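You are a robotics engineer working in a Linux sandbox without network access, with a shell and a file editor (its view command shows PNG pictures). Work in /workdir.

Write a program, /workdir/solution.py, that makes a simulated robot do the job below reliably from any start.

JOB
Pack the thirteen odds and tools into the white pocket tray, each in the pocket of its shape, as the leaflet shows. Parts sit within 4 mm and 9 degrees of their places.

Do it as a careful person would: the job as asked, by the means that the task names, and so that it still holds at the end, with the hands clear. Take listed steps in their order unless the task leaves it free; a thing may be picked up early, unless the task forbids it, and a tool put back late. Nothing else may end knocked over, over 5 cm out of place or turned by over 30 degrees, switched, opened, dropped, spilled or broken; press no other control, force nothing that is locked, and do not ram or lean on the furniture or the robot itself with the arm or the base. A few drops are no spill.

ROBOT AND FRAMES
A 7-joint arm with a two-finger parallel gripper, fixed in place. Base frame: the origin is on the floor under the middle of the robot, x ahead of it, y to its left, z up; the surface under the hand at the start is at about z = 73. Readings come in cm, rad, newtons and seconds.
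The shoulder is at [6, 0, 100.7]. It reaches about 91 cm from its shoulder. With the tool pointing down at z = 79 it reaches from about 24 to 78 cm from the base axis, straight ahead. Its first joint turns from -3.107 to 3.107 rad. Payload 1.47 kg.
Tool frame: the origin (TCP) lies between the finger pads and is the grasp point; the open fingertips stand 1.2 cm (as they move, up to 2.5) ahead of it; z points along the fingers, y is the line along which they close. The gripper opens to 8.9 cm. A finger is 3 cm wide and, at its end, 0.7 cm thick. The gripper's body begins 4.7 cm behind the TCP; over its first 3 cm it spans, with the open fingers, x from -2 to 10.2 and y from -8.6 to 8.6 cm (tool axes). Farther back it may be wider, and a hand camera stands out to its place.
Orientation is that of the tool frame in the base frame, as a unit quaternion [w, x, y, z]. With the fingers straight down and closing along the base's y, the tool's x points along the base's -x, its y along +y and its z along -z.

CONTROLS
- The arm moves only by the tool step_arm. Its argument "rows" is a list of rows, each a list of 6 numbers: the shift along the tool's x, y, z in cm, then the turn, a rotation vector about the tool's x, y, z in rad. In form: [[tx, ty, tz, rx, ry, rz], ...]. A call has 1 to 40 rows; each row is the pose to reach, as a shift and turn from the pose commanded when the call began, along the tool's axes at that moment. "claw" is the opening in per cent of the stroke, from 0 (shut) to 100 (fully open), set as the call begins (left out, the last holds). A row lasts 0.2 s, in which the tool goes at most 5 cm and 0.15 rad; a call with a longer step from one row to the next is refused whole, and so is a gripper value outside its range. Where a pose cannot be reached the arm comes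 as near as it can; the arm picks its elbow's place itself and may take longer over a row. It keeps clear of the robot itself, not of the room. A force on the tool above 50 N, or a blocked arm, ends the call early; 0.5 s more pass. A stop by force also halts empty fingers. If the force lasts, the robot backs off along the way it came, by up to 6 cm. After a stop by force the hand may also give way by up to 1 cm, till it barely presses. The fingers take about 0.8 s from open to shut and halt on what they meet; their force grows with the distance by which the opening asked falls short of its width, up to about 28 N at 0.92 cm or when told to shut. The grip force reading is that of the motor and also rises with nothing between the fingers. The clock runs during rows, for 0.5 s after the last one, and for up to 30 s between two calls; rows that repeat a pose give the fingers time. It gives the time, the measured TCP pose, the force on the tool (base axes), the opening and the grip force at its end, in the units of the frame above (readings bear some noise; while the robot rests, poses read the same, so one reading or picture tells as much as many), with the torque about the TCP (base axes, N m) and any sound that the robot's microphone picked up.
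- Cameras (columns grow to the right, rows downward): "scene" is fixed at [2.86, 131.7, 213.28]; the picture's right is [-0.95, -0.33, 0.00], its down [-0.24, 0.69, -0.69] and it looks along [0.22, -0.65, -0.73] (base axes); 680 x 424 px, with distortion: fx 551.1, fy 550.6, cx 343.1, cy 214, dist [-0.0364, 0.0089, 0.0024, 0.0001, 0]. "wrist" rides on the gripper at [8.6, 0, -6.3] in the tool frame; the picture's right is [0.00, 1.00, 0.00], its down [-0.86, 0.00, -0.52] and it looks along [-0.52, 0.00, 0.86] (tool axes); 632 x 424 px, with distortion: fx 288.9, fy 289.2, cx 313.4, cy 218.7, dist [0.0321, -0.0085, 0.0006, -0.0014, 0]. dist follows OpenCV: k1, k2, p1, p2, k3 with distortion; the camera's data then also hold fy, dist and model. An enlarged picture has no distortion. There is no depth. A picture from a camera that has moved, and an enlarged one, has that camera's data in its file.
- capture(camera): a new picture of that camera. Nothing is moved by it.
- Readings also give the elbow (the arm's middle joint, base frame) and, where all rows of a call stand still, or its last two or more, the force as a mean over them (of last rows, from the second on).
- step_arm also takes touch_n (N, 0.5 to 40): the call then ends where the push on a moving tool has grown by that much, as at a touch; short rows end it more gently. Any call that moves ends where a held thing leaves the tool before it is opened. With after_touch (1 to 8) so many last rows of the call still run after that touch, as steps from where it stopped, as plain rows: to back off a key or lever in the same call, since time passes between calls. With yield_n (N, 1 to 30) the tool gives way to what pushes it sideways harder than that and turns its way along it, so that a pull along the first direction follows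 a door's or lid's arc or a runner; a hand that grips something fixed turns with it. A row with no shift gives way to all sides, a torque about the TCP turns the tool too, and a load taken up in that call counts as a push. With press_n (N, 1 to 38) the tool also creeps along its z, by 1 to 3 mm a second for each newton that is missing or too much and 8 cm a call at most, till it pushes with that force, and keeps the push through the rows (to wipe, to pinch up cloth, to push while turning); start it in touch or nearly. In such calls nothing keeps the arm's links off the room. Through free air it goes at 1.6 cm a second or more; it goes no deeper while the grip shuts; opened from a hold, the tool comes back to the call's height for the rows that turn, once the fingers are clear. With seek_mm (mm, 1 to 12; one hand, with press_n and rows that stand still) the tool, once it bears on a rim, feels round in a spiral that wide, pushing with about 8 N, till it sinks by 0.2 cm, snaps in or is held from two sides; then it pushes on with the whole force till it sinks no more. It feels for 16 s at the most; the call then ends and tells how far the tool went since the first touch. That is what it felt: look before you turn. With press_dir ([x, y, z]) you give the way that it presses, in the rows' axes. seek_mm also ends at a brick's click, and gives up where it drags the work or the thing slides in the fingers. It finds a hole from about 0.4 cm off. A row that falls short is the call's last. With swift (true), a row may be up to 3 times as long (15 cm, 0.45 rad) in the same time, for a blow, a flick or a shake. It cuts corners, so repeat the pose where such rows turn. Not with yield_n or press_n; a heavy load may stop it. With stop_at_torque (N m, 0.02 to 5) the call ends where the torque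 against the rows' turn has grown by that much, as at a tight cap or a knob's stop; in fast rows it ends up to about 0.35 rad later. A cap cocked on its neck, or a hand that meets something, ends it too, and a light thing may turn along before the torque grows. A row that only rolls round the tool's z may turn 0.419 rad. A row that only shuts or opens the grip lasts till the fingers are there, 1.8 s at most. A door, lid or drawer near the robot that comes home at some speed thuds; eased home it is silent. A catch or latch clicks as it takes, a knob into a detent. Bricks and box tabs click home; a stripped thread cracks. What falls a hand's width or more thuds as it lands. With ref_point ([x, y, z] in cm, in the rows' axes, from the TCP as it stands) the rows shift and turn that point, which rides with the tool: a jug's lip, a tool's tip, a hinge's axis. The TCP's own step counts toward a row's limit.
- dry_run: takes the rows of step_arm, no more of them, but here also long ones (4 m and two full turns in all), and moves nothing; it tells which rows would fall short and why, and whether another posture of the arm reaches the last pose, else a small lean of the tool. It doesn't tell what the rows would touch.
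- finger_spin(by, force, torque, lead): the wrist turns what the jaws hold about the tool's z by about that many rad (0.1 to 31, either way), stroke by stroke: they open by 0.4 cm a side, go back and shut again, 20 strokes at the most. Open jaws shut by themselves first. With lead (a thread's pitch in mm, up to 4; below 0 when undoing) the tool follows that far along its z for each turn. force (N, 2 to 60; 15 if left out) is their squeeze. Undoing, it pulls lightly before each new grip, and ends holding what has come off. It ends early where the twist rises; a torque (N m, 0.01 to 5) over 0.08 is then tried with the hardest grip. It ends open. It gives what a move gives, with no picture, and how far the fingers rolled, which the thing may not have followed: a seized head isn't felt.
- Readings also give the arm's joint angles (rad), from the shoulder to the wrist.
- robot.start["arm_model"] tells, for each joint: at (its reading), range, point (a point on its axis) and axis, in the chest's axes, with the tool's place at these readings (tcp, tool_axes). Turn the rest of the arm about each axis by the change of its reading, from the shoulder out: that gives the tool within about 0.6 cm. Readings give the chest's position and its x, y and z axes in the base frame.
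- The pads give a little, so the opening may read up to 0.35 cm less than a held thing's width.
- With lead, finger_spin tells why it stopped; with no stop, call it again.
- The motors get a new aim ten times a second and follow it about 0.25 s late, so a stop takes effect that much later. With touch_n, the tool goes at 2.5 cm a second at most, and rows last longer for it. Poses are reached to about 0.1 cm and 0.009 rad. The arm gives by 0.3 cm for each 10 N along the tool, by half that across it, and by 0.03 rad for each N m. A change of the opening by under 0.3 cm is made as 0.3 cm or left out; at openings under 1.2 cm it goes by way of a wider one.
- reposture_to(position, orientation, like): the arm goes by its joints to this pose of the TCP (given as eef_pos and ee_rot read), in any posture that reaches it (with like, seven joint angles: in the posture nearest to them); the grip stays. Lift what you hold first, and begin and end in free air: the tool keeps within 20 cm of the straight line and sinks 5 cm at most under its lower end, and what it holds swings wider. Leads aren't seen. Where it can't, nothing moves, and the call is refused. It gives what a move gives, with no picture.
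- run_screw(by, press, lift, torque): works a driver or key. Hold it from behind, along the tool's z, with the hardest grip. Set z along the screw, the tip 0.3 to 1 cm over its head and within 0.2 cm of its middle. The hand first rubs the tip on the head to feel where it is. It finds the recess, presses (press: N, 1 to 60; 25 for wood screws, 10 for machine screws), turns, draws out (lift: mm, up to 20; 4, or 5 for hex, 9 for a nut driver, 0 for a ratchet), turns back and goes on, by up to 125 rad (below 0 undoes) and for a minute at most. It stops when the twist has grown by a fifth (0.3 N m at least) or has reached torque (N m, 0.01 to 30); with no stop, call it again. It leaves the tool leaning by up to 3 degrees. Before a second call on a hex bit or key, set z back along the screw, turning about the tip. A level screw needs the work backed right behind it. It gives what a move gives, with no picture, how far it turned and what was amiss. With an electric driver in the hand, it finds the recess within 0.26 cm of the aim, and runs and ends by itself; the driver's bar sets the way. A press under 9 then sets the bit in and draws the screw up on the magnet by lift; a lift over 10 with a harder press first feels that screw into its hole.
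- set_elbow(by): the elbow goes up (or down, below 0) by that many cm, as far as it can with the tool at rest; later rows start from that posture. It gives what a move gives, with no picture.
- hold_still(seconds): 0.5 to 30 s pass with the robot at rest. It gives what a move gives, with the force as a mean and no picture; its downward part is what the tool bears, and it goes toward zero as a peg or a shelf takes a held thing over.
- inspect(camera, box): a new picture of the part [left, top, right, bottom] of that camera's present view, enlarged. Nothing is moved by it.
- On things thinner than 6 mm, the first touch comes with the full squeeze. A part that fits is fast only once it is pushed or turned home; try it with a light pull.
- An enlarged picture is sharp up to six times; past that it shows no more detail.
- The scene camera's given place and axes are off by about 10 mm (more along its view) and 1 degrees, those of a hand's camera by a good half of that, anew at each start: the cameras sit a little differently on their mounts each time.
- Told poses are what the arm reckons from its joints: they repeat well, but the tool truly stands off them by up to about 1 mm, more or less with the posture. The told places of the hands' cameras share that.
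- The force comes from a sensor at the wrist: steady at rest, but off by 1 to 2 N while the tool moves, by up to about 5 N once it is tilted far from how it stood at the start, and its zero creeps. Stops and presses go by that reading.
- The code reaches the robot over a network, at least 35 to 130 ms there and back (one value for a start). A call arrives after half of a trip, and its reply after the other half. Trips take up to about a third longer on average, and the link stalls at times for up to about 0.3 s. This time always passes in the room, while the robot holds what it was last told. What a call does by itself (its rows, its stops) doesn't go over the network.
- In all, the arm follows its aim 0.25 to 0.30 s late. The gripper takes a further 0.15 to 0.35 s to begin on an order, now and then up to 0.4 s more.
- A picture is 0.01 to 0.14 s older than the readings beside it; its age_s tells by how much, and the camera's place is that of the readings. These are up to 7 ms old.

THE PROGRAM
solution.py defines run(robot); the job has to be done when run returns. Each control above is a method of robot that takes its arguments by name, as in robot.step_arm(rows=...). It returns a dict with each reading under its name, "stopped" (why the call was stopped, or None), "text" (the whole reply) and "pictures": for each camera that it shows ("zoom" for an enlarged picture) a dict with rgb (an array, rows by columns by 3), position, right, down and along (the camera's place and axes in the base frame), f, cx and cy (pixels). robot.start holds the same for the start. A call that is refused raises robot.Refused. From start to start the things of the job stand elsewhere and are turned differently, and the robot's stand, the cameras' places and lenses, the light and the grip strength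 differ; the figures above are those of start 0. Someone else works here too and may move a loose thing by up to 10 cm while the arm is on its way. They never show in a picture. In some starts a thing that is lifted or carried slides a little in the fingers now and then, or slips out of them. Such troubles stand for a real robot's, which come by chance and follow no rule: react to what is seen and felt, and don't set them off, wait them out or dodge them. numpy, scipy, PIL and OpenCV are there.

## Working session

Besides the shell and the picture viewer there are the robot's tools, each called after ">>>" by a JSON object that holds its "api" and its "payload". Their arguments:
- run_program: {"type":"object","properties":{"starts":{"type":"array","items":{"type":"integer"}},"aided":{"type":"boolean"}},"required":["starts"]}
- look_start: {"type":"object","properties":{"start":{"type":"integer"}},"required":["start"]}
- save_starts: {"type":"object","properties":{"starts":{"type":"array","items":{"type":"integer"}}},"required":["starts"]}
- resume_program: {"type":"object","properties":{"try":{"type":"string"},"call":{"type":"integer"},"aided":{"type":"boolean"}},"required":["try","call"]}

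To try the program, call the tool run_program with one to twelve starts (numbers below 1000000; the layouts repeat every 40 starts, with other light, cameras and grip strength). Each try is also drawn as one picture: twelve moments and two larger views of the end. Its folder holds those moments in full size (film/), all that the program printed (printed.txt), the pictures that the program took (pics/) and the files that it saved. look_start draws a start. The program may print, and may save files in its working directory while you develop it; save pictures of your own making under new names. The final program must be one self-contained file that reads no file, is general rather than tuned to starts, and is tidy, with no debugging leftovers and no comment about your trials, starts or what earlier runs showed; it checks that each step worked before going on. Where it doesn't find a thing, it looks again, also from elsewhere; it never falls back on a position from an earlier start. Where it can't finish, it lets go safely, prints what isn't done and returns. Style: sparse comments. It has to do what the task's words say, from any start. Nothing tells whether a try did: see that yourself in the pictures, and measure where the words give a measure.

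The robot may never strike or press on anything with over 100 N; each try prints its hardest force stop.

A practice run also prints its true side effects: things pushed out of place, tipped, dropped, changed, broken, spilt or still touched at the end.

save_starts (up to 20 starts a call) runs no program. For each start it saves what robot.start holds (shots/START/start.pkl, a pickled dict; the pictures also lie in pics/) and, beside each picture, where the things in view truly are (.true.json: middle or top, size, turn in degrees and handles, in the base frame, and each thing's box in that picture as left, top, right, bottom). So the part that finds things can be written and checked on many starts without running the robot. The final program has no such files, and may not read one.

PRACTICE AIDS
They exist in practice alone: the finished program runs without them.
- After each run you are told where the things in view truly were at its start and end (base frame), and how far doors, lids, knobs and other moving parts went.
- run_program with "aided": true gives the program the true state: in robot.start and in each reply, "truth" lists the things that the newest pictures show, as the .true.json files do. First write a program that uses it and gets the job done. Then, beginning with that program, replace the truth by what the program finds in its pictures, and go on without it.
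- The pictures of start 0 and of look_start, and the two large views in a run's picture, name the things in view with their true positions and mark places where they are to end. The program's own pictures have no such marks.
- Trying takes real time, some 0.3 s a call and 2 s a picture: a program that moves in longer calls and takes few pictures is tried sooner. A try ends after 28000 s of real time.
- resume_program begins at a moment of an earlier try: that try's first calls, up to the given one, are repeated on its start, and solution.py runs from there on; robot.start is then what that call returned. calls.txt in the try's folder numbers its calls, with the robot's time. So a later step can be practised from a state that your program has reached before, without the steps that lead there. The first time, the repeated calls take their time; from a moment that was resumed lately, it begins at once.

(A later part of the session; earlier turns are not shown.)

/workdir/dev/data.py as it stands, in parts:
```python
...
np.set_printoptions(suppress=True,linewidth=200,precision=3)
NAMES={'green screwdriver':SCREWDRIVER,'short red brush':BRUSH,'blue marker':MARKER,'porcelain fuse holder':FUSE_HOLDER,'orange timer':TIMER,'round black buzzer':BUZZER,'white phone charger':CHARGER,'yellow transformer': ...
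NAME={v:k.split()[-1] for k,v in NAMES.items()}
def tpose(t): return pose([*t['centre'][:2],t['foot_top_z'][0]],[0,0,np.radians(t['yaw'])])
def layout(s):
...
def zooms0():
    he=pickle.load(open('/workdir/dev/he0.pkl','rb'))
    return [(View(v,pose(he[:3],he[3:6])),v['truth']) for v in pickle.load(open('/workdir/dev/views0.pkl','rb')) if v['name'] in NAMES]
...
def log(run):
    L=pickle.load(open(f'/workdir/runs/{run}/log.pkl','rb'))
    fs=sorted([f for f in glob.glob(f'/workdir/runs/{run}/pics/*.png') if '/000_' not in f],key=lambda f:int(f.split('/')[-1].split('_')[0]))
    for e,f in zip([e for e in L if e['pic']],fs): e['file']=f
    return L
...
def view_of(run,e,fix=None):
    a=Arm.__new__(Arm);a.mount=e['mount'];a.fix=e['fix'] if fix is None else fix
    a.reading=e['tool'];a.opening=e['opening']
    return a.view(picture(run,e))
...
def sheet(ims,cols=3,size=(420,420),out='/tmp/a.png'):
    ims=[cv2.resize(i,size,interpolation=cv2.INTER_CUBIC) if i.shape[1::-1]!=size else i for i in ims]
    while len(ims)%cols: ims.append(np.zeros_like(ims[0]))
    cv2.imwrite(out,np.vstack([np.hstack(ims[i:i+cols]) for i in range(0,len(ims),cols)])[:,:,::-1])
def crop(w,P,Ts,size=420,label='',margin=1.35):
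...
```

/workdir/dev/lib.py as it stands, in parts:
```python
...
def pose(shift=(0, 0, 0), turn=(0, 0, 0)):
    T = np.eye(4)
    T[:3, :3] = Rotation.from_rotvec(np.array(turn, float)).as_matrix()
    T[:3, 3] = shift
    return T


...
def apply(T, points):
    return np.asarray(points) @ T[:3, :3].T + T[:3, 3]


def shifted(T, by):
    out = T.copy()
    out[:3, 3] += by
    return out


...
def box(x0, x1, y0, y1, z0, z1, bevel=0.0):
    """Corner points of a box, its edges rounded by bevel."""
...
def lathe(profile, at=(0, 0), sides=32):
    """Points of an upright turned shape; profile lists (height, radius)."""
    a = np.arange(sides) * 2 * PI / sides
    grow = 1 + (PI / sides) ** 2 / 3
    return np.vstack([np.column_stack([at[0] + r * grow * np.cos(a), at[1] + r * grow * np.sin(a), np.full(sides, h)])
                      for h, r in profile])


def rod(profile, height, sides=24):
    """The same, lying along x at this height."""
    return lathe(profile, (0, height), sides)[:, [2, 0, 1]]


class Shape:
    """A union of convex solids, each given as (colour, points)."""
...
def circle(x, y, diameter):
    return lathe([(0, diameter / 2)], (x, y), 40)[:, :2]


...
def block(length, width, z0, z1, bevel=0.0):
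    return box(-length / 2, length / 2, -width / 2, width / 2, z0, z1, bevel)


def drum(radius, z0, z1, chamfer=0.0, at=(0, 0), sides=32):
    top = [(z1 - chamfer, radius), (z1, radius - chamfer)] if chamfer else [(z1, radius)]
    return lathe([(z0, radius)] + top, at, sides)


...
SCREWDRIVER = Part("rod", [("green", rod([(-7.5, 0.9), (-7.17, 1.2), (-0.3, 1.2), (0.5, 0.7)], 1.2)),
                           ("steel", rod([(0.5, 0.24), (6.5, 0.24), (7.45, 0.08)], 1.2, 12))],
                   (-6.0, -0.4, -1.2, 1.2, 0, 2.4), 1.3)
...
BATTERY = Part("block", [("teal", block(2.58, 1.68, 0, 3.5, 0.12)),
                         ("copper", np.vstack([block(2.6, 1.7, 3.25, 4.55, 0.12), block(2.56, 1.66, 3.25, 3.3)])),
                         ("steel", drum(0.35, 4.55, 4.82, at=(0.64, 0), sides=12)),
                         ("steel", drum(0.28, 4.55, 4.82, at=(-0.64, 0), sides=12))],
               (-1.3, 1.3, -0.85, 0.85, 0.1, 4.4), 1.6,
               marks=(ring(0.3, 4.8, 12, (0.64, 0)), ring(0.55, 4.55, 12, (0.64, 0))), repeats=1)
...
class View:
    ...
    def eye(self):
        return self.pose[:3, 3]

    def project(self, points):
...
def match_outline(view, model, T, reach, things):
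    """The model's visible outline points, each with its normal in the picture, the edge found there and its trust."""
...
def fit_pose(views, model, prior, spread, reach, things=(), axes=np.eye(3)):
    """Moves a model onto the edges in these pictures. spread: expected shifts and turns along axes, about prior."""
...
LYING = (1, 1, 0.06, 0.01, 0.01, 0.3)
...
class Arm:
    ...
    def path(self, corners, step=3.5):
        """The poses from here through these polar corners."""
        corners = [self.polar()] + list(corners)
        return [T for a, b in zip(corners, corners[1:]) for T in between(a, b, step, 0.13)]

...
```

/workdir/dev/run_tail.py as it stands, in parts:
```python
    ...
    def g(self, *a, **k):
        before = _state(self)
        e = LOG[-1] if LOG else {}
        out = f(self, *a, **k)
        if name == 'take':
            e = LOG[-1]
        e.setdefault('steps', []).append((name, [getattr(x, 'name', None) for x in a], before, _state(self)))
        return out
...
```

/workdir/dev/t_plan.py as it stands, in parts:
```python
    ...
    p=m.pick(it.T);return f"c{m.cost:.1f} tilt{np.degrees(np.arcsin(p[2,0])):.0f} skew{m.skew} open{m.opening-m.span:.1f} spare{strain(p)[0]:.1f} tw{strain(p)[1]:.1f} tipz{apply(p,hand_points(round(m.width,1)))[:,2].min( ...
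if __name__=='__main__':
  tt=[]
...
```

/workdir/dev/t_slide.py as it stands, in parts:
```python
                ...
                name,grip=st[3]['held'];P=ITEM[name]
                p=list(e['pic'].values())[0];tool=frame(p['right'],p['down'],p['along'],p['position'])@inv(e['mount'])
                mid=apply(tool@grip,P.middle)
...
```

View /tmp/a.png

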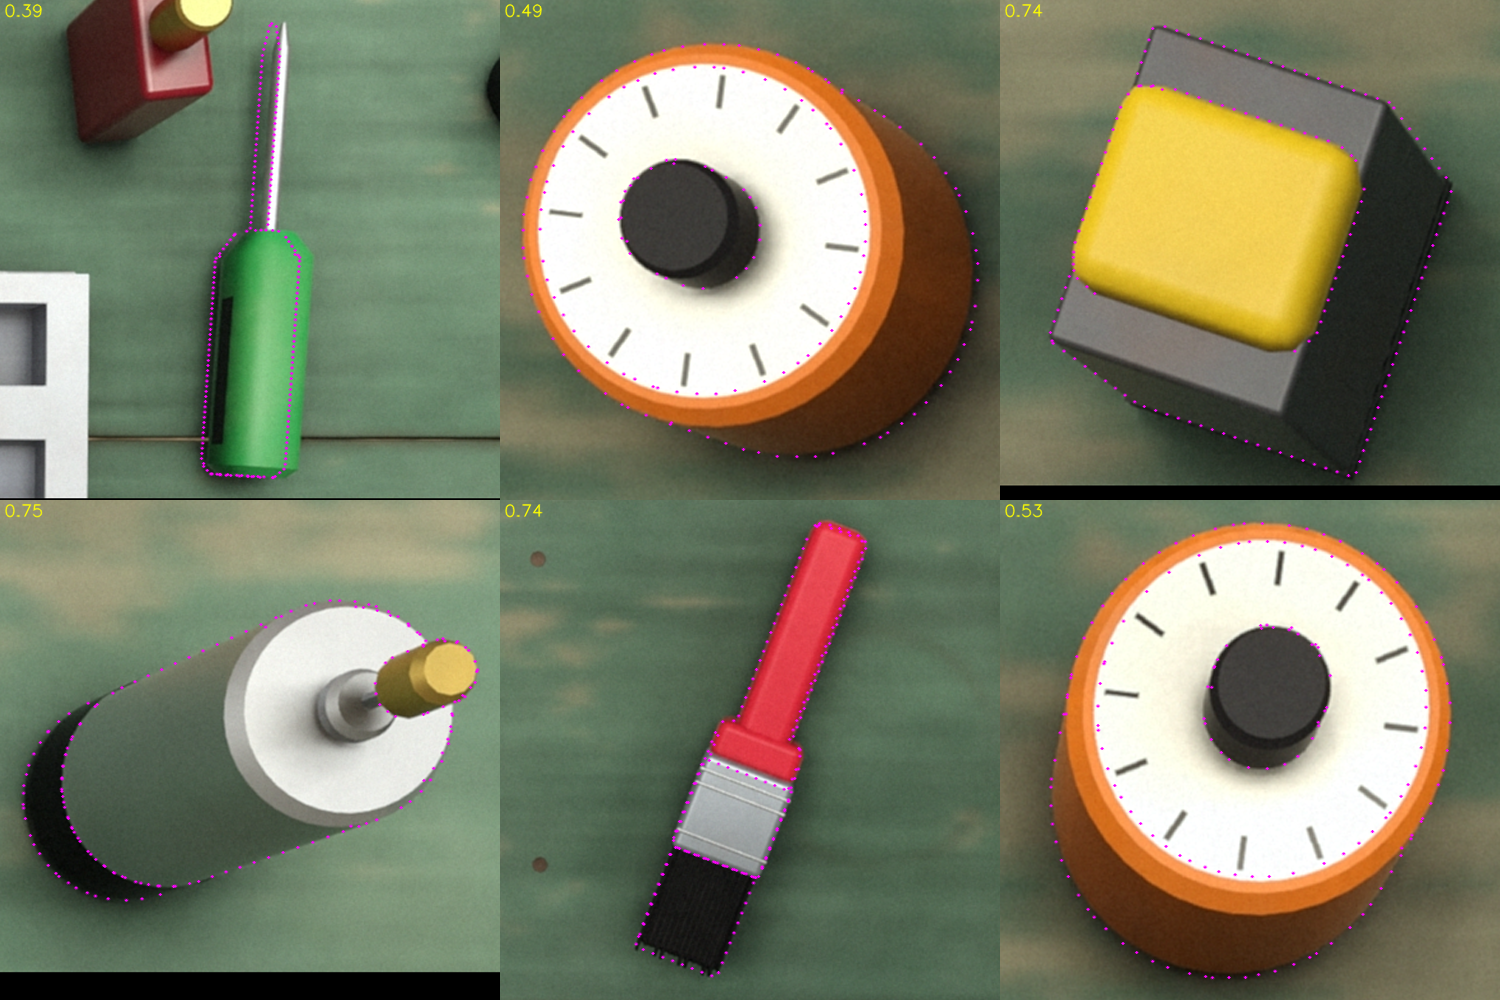

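```bash
cd /workdir && python3 - <<'E'
import sys; sys.path.insert(0,'/workdir/dev')
from data import *
ims=[]
Z=zooms0()
H=Shape([("green",box(-7.6,1,-1.2,1.2,0,2.4))])
sd=[(w,t) for w,t in Z if NAMES[t['name']] is SCREWDRIVER]
for w,t in (sd[1],sd[6],sd[9]):
    im=crop(w,H,[tpose(t)],size=500,margin=1.05,label='') ; uv=None
    T=tpose(t); uv=w.project(apply(T,H.points)); c=(uv.min(0)+uv.max(0))/2; h=(uv.max(0)-uv.min(0)).max()/2*1.05; k=250/h
    ims.append(cv2.warpAffine(w.rgb,np.array([[k,0,250-k*c[0]],[0,k,250-k*c[1]]]),(500,500),flags=cv2.INTER_CUBIC))
r='011_start7';L=log(r)
e=L[37];w=view_of(r,e);st=e['steps'][0]
ims.append(crop(w,SCREWDRIVER,[w.tool@s['held'][1] for s in st[2:4]],size=500,margin=1.0,label='held'))
r='011_start0';L=log(r)
e=L[512];w=view_of(r,e);st=e['steps'][0]
ims.append(crop(w,BATTERY,[w.tool@s['held'][1] for s in st[2:4]],size=500,margin=1.1,label='held'))
w,t=[(w,t) for w,t in Z if NAMES[t['name']] is BATTERY][2]
f=fit_pose([w],BATTERY,tpose(t),LYING,0.3);ims.append(crop(w,BATTERY,[f.T],size=500,label=round(f.support,2),margin=1.1))
sheet(ims[:6],size=(500,500))
E
```

```text
(no output)
```

View /tmp/a.png

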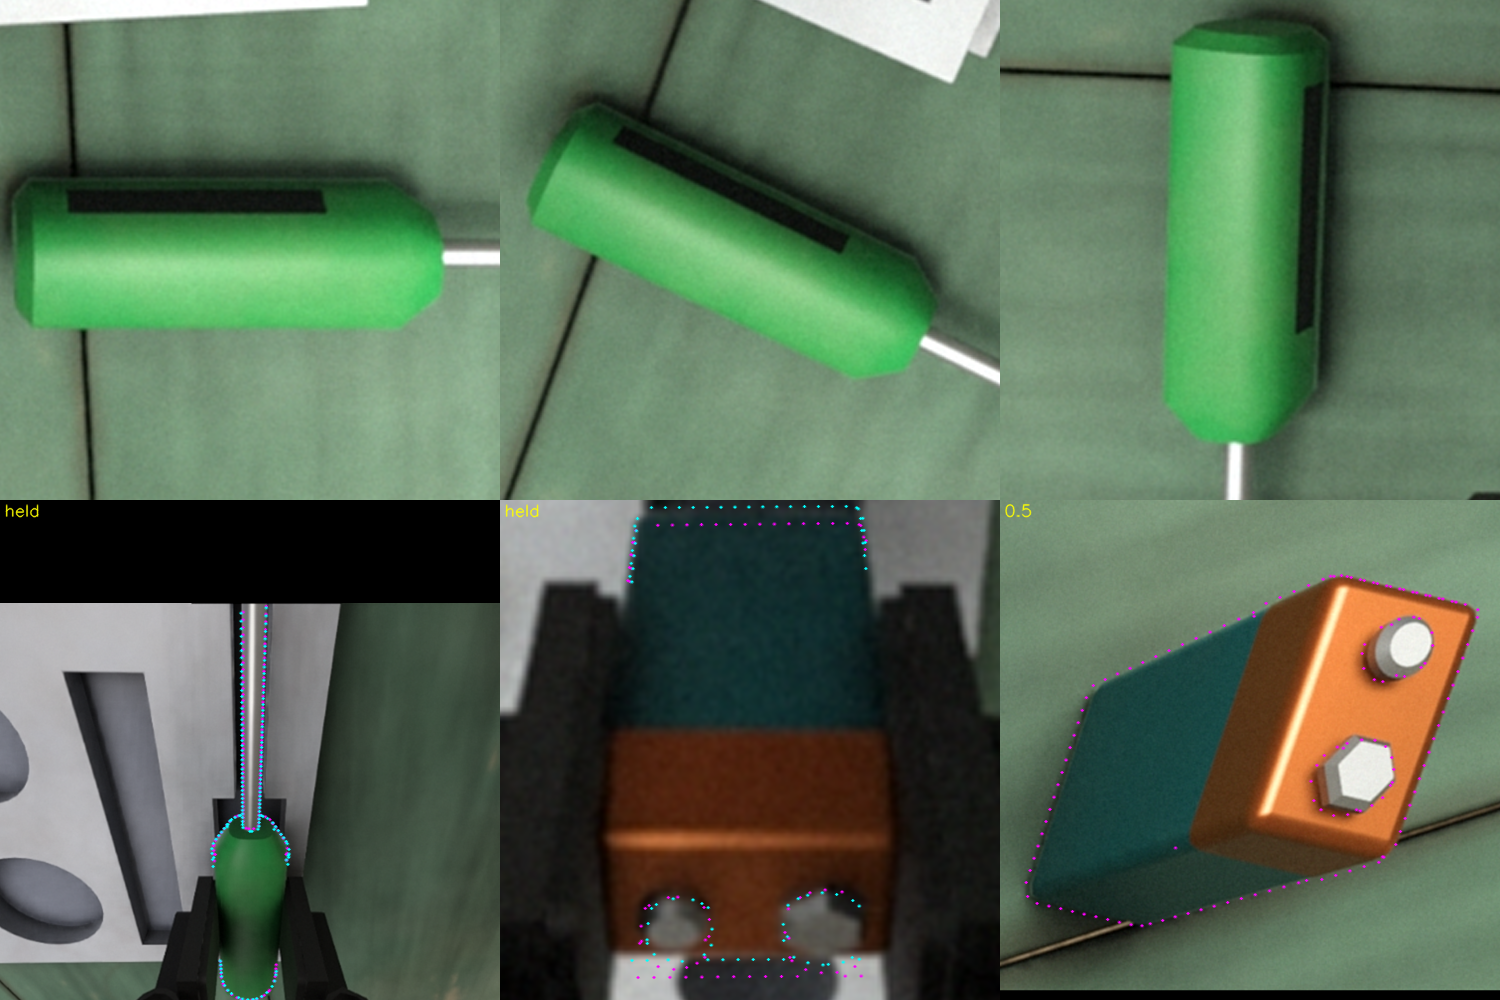

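```bash
cd /workdir && awk '$1>=254 && $1<=280' runs/011_start1/trace.txt | cut -c1-140 | head -12; cat > dev/fit2.py <<'E'
"""colour-aware refit of model sizes over close views"""
import sys; sys.path.insert(0,'/workdir/dev')
from data import *
def cap(l,w,z0,z1,b):
    p=block(l,w,z0-b,z1,b); p[:,2]=np.maximum(p[:,2],z0); return p
def foot(l,w,z0,z1,b):
    p=block(l,w,z0,z1+b,b); p[:,2]=np.minimum(p[:,2],z1); return p
M={}
M['screwdriver']=(dict(r=1.2,x0=-7.5,c0=.33,r0=.9,x1=.5,c1=.8,r1=.7,s=.24,t0=6.5,t1=7.45),lambda p:[("green",rod([(p.x0,p.r0),(p.x0+p.c0,p.r),(p.x1-p.c1,p.r),(p.x1,p.r1)],1.2)),("steel",rod([(p.x1,p.s),(p.t0,p.s),(p.t1,.08)],1.2,12))])
M['brush']=(dict(x0=-6.35,w=.8,h=1.5,x1=-.25,w1=1.24,h1=1.62,x2=.83,w2=1.28,h2=1.66,x3=3.42,w3=1.2,h3=1.63,x4=6.4),lambda p:[("red",box(p.x0,.2,-p.w,p.w,.3,p.h,.3)),("red",box(p.x1,1.1,-p.w1,p.w1,.18,p.h1,.25)),("steel",box(p.x2,p.x3,-p.w2,p.w2,.14,p.h2,.05)),("black",box(p.x3,p.x4,-p.w3,p.w3,.17,p.h3))])
M['marker']=(dict(x0=-6.,r=.94,b0=-5.57,b1=-4.58,c=2.25,rc=.98,x1=6.03),lambda p:[("white",rod([(p.x0,.76),(p.x0+.18,p.r),(p.c,p.r)],.95)),("blue",rod([(p.b0,p.r+.015),(p.b1,p.r+.015)],.95)),("blue",rod([(p.c,p.rc),(p.x1-.13,p.rc),(p.x1,p.rc-.12)],.95))])
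M['holder']=(dict(l=5.6,w=2.4,h=2.38,a=3.2,b=1.2),lambda p:[("white",block(p.l,p.w,0,p.h,.12)),("brick",block(p.a,p.b,p.h,p.h+.02))])
M['timer']=(dict(r=2.6,h=2.4,c=.25,c0=.15,f=2.25,k=.78,kh=3.1),lambda p:[("orange",lathe([(0,p.r-p.c0),(p.c0,p.r),(p.h-p.c,p.r),(p.h,p.r-p.c)])),("white",drum(p.f,p.h,p.h+.02)),("black",drum(p.k,p.h+.02,p.kh,.08,sides=24))])
M['buzzer']=(dict(r=2.,h=2.,c=.1,f=1.66,fh=2.1),lambda p:[("black",drum(p.r,0,p.h,p.c)),("steel",drum(p.f,p.h,p.fh))])
M['charger']=(dict(l=4.8,w=3.6,h=2.8,b=.3,a=1.3,c=.6),lambda p:[("white",block(p.l,p.w,0,p.h,p.b)),("black",block(p.a,p.c,p.h,p.h+.01))])
M['transformer']=(dict(l=3.97,w=2.97,h=3.02,a=2.6,c=3.0,t=3.5,b=.4),lambda p:[("iron",block(p.l,p.w,0,p.h)),("yellow",cap(p.a,p.c,p.h,p.t,p.b))])
M['bottle']=(dict(l=4.2,w=2.2,h=5.,b=.25,r=.8,t=6.8),lambda p:[("wine",block(p.l,p.w,0,p.h,p.b)),("gold",drum(p.r,p.h,p.t,.08,sides=24))])
M['battery']=(dict(l=2.6,w=1.7,m=3.25,h=4.55,b=.12,x=.64,r1=.35,r2=.28,t=4.82),lambda p:[("teal",foot(p.l,p.w,0,p.m,p.b)),("copper",cap(p.l,p.w,p.m,p.h,p.b)),("steel",drum(p.r1,p.h,p.t,.05,at=(p.x,0),sides=12)),("steel",drum(p.r2,p.h,p.t,.05,at=(-p.x,0),sides=12))])
M['capacitor']=(dict(r=1.25,h=4.18,c=.13,f=.93),lambda p:[("navy",drum(p.r,0,p.h,p.c)),("steel",drum(p.f,p.h,p.h+.02))])
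M['motor']=(dict(r=1.6,b=.76,h=3.8,c=.14,g=.44,g0=4.7,g1=5.28),lambda p:[("black",drum(p.r,0,p.b)),("can",drum(p.r,p.b,p.h,p.c)),("can",drum(.15,p.h,p.g0,sides=8)),("gold",drum(p.g,p.g0,p.g1,.05,sides=12))])
from types import SimpleNamespace as NS
def observations(name,runs):
    obs=[(w,('z',tuple(t['centre'])),tpose(t),[]) for w,t in zooms0() if NAME[NAMES[t['name']]]==name]
    for r in runs:
        for e in log(r):
            if 'mount' not in e or e['n']<23: continue
            p=list(e['pic'].values())[0]
            for t in e['out'].get('truth') or ():
                if t['name'] in NAMES and NAME[NAMES[t['name']]]==name and t['tilt']==0 and t['foot_top_z'][0]==73.0 and np.linalg.norm(np.array(t['centre'])-p['position'])<19:
                    obs.append((view_of(r,e),(r,tuple(t['centre'])),tpose(t),[]))
    return obs
def refit(name,runs):
    p0,build=M[name];keys=list(p0);x=np.array([p0[k] for k in keys]);x0=x.copy()
    pts=lambda x:np.vstack([q for _,q in build(NS(**dict(zip(keys,x))))])
    obs=observations(name,runs)[:70];inst=sorted({o[1] for o in obs})
    S=Shape(build(NS(**p0)))
    Ts=[fit_pose([w],S,T,(.1,.1,.02,.003,.003,.01),0.2).T for w,_,T,_ in obs]
    for it,reach in enumerate((.16,.12,.09,.07,.06,.05)):
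        S=Shape(build(NS(**dict(zip(keys,x)))));P0=pts(x);dP=[(pts(x+d)-P0)/1e-3 for d in np.eye(len(x))*1e-3]
        n=len(x);N=n+3*len(obs)+2*len(inst);H=np.zeros((N,N));g=np.zeros(N);sup=[]
        for i,((w,key,T0,_),T) in enumerate(zip(obs,Ts)):
            sc=w.f/np.linalg.norm(T[:3,3]-w.eye);m=match_outline(w,S,T,max(1.6,reach*sc),[])
            j=n+3*i;k=n+3*len(obs)+2*inst.index(key)
            for a in range(2):
                J=np.zeros(N);J[j+a]=1;J[k+a]=-1;H+=np.outer(J,J)/.04**2;g+=J*(T-T0)[a,3]/.04**2
            H[j+2,j+2]+=1/.02**2;H[k,k]+=1;H[k+1,k+1]+=1
            if not m: continue
            local,normal,found,trust=m
            A,B=S.points[S.edges[:,0]],S.points[S.edges[:,1]]
            t=np.clip(((local[:,None]-A)*(B-A)).sum(2)/((B-A)**2).sum(1),0,1);ed=np.linalg.norm(A+t[...,None]*(B-A)-local[:,None],axis=2).argmin(1);t=t[np.arange(len(ed)),ed][:,None]
            f=lambda l,T=T:((w.project(apply(T,l))-found)*normal).sum(1)/sc
            r=f(local);J=np.zeros((len(r),N))
            for a,d in enumerate(dP): J[:,a]=(f(local+1e-3*(d[S.edges[ed,0]]*(1-t)+d[S.edges[ed,1]]*t))-r)/1e-3
            J[:,j]=(f(local,shifted(T,(1e-3,0,0)))-r)/1e-3;J[:,j+1]=(f(local,shifted(T,(0,1e-3,0)))-r)/1e-3;J[:,j+2]=(f(local,T@pose(turn=(0,0,1e-3)))-r)/1e-3
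            wt=trust/(1+(r/(.5*reach))**2)**2/.03**2/max(1,len(r)/60);H+=J.T@(J*wt[:,None]);g+=J.T@(wt*r)
            sup.append((np.minimum(1,2*trust)*np.exp(-.5*(r/.03)**2)).mean())
        H[:n,:n]+=np.eye(n)/.05**2;g[:n]+=(x-x0)/.05**2
        d=-np.linalg.solve(H,g);x=x+d[:n]
        Ts=[shifted(T@pose(turn=(0,0,d[n+3*i+2])),(*d[n+3*i:n+3*i+2],0)) for i,T in enumerate(Ts)]
        if it==0: s0=np.mean(sup)
    print(name,len(obs),round(s0,2),round(np.mean(sup),2),' '.join(f'{k}={a:g}>{b:.2f}' for k,a,b in zip(keys,x0,x)))
    return S,obs,Ts
if __name__=='__main__':
    for name in sys.argv[1:] or M: refit(name,['011_start0','011_start1','011_start7'])
E
time python3 dev/fit2.py
```

```text
254 sight battery (0.61, 0.78, 1.0, array([-0.05,  0.3 , -0.02]))
255 marks [114.7 114.7 129.8]
256 dry ow 32, 33, 34, 35 (row 32: joint 7 at its end (1 is at the shoulder); short by 0.1 cm and 0.332 rad; another posture of the arm reac
257 move battery True 4.0 (0, 0) [ 0.15 46.2  77.46  0.22  0.13  2.07] [-0.43 63.75 78.23 -0.22 -0.11 -1.1 ]
260 sight battery (0.58, 0.7, 1.0, array([ 0.13,  0.04, -0.06]))
262 sight battery (0.74, 0.79, 1.0, array([ 0.02, -0.01,  0.02]))
264 down True [-0.04  0.   -0.04]
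265 gripped 1.72 1.7
266 in hand 0.58 97 [0.05 0.   0.03] [ 0.006  0.004 -0.009]
267 dry 6, 37, 38, 39, 40 (row 29: joint 7 at its end (1 is at the shoulder); short by 0.2 cm and 1.588 rad; another posture of the arm reac
269 short stopped in row 10: the held thing left the tool; the command [-0.3   0.63  2.71] [ 0.    0.02 -0.01]
270 repostured [ 0.13 -0.27  0.01  2.    0.01  1.41 -0.01] 
screwdriver 49 0.38 0.42 r=1.2>1.20 x0=-7.5>-7.52 c0=0.33>0.27 r0=0.9>0.91 x1=0.5>0.49 c1=0.8>0.79 r1=0.7>0.71 s=0.24>0.22 t0=6.5>6.51 t1=7.45>7.46
brush 12 0.58 0.64 x0=-6.35>-6.38 w=0.8>0.80 h=1.5>1.42 x1=-0.25>-0.25 w1=1.24>1.25 h1=1.62>1.57 x2=0.83>0.79 w2=1.28>1.30 h2=1.66>1.65 x3=3.42>3.44 w3=1.2>1.19 h3=1.63>1.64 x4=6.4>6.44
marker 14 0.77 0.84 x0=-6>-5.98 r=0.94>0.95 b0=-5.57>-5.58 b1=-4.58>-4.58 c=2.25>2.23 rc=0.98>1.00 x1=6.03>6.04
holder 16 0.78 0.87 l=5.6>5.59 w=2.4>2.39 h=2.38>2.38 a=3.2>3.19 b=1.2>1.20
timer 29 0.81 0.84 r=2.6>2.59 h=2.4>2.42 c=0.25>0.21 c0=0.15>0.22 f=2.25>2.24 k=0.78>0.78 kh=3.1>3.10
buzzer 18 0.68 0.71 r=2>1.99 h=2>1.92 c=0.1>0.01 f=1.66>1.65 fh=2.1>2.17
charger 37 0.78 0.82 l=4.8>4.81 w=3.6>3.60 h=2.8>2.80 b=0.3>0.29 a=1.3>1.30 c=0.6>0.60
transformer 66 0.62 0.71 l=3.97>3.95 w=2.97>2.95 h=3.02>3.14 a=2.6>2.56 c=3>2.97 t=3.5>3.60 b=0.4>0.38
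bottle 23 0.64 0.77 l=4.2>4.16 w=2.2>2.16 h=5>5.02 b=0.25>0.26 r=0.8>0.79 t=6.8>6.81
battery 32 0.48 0.64 l=2.6>2.58 w=1.7>1.67 m=3.25>3.35 h=4.55>4.54 b=0.12>0.16 x=0.64>0.63 r1=0.35>0.34 r2=0.28>0.27 t=4.82>4.80
capacitor 70 0.64 0.7 r=1.25>1.23 h=4.18>4.18 c=0.13>0.11 f=0.93>0.93
motor 45 0.62 0.66 r=1.6>1.59 b=0.76>0.70 h=3.8>3.76 c=0.14>0.12 g=0.44>0.44 g0=4.7>4.69 g1=5.28>5.25
real	0m31.952s
user	0m47.573s
sys	0m0.911s
```

```bash
cd /workdir && cat >> dev/data.py <<'E'
def matches(w,P,T,reach=0.06,size=500,around=None,things=(),label=''):
    """crop with model outline (magenta) and found edges (green trusted)"""
    uv=w.project(apply(T,P.points if around is None else around)); c=(uv.min(0)+uv.max(0))/2; h=(uv.max(0)-uv.min(0)).max()/2*1.12; k=size/2/h
    M=np.array([[k,0,size/2-k*c[0]],[0,k,size/2-k*c[1]]]); im=cv2.warpAffine(w.rgb,M,(size,size),flags=cv2.INTER_CUBIC)
    m=match_outline(w,P,T,max(1.6,reach*w.f/np.linalg.norm(T[:3,3]-w.eye)),things)
    if m:
        for p,q,t in zip(w.project(apply(T,m[0])),m[2],m[3]):
            cv2.circle(im,tuple(((p*k+M[:,2])*16).astype(int)),10,(255,0,255),-1,cv2.LINE_AA,4)
            if t>0.3: cv2.circle(im,tuple(((q*k+M[:,2])*16).astype(int)),10,(0,255,255),-1,cv2.LINE_AA,4)
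    cv2.putText(im,str(label),(4,16),0,0.55,(255,255,0),1,cv2.LINE_AA)
    return im
E
python3 - <<'E'
import sys; sys.path.insert(0,'/workdir/dev')
from fit2 import *
R=['011_start0','011_start1','011_start7']
ims=[]
S,obs,Ts=refit('screwdriver',R)
for key in ('011_start1','011_start7'):
    i=[i for i,o in enumerate(obs) if o[1][0]==key][1]; ims.append(matches(obs[i][0],S,Ts[i],0.15))
ims.append(matches(obs[0][0],S,Ts[0],0.15))
ims.append(matches(obs[3][0],S,Ts[3],0.15,around=box(-1,7.5,-1,1,1,1.4)))
S,obs,Ts=refit('buzzer',R)
for i in (0,2): ims.append(matches(obs[i][0],S,Ts[i]))
sheet(ims,size=(500,500))
E
```

```text
screwdriver 49 0.38 0.42 r=1.2>1.20 x0=-7.5>-7.52 c0=0.33>0.27 r0=0.9>0.91 x1=0.5>0.49 c1=0.8>0.79 r1=0.7>0.71 s=0.24>0.22 t0=6.5>6.51 t1=7.45>7.46
buzzer 18 0.68 0.71 r=2>1.99 h=2>1.92 c=0.1>0.01 f=1.66>1.65 fh=2.1>2.17
```

View /tmp/a.png

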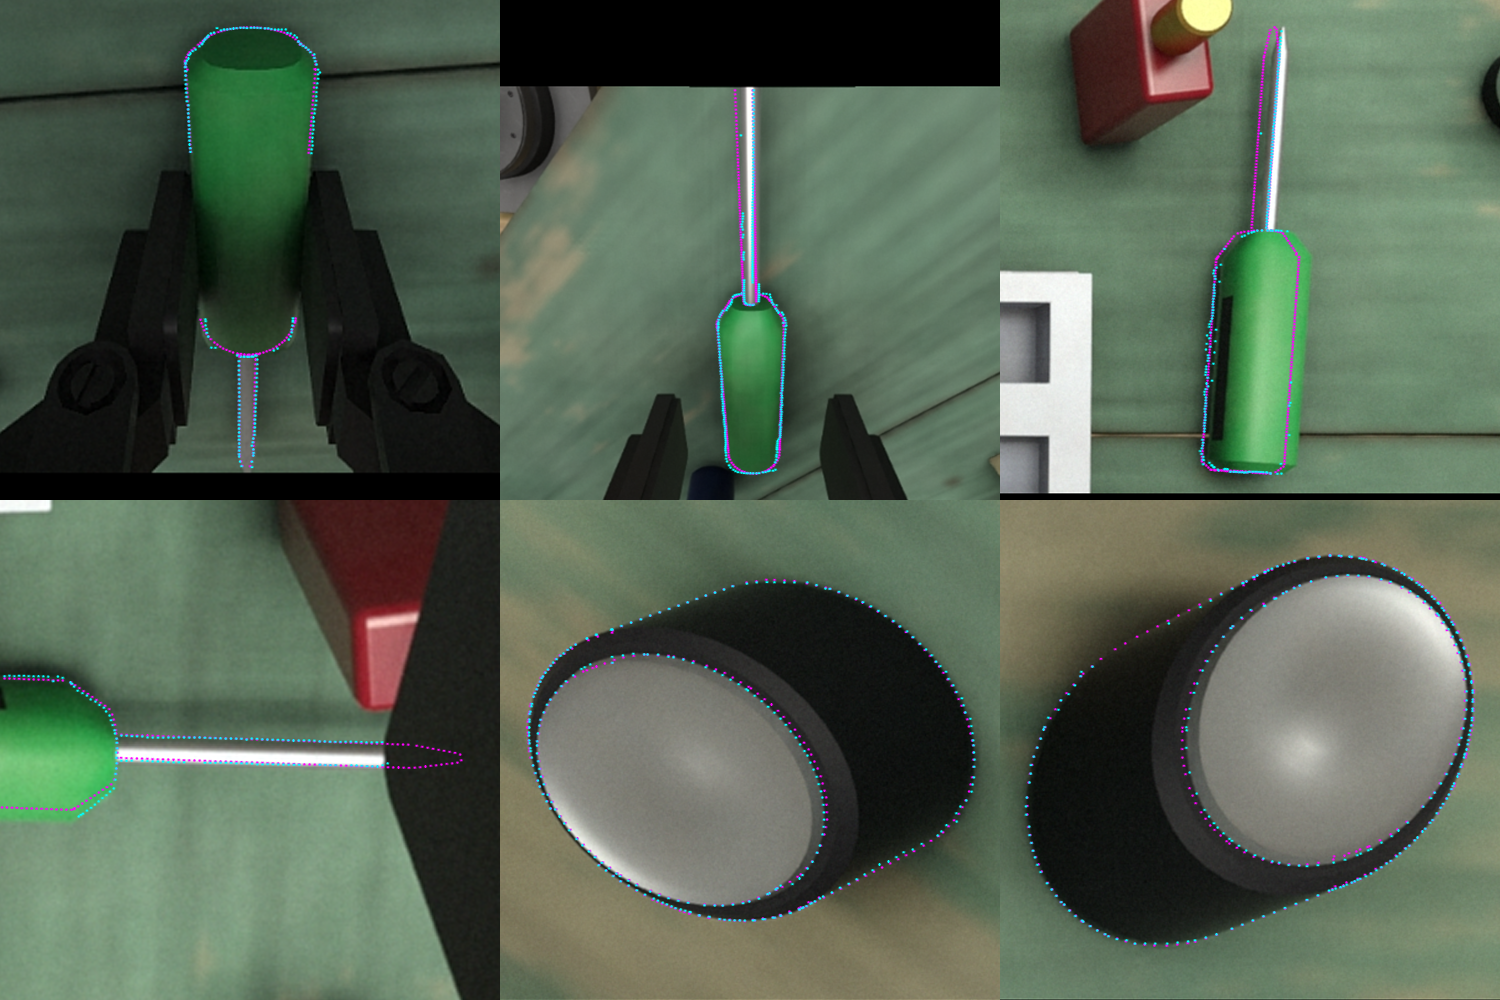

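```bash
cd /workdir && python3 - <<'E'
import sys; sys.path.insert(0,'/workdir/dev')
from data import *
L=log('011_start1')
for e in L[246:271]:
    o=e['out']
    if 'joint angles' in o: print(e['n'],e['call'],e['rows'],np.round(o['joint angles'],2),np.round(o['eef_pos'],0),o.get('sound'))
    elif e['call']=='dry_run': print(e['n'],e['rows'],o['text'][:20],o['text'][-150:-50])
E
```

```text
247 5 every row is in reac 
248 step_arm 7 [-0.72  0.66  0.34  1.51 -0.24  1.02 -1.92] [ 62. -27.  84.] None
250 set_elbow 0 [-0.47  0.64  0.02  1.51 -0.    1.   -2.06] [ 62. -27.  84.] None
251 30 every row is in reac 
252 16 every row is in reac 
253 step_arm 18 [ 0.11  0.15  0.04  2.26 -0.01  0.73 -0.46] [51.  7. 84.] None
256 38 would fall short: ro ow 32, 33, 34, 35 (row 32: joint 7 at its end (1 is at the shoulder); short by 0.1 cm and 0.332 rad;
257 40 every row is in reac 
258 17 every row is in reac 
259 step_arm 19 [-0.14  0.26  0.22  2.09  0.19  0.96 -2.27] [52.  7. 84.] None
261 step_arm 4 [-0.13  0.31  0.21  2.12  0.18  0.86 -2.26] [52.  7. 81.] None
263 step_arm 1 [-0.14  0.3   0.22  2.13  0.18  0.85 -2.26] [52.  7. 81.] None
264 step_arm 12 [-0.13  0.39  0.21  2.14  0.18  0.76 -2.27] [52.  7. 77.] None
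265 step_arm 3 [-0.13  0.39  0.21  2.14  0.18  0.76 -2.27] [52.  7. 77.] None
267 40 would fall short: ro 6, 37, 38, 39, 40 (row 29: joint 7 at its end (1 is at the shoulder); short by 0.2 cm and 1.588 rad;
268 step_arm 6 [-0.14  0.3   0.22  2.13  0.18  0.86 -2.26] [52.  7. 81.] None
269 step_arm 14 [-0.12 -0.24  0.22  2.04  0.08  1.35 -2.07] [ 46.   6. 105.] None
270 reposture_to 0 [ 0.13 -0.27  0.01  2.    0.01  1.41 -0.01] [ 46.   6. 108.] None
271 19 every row is in reac 
```

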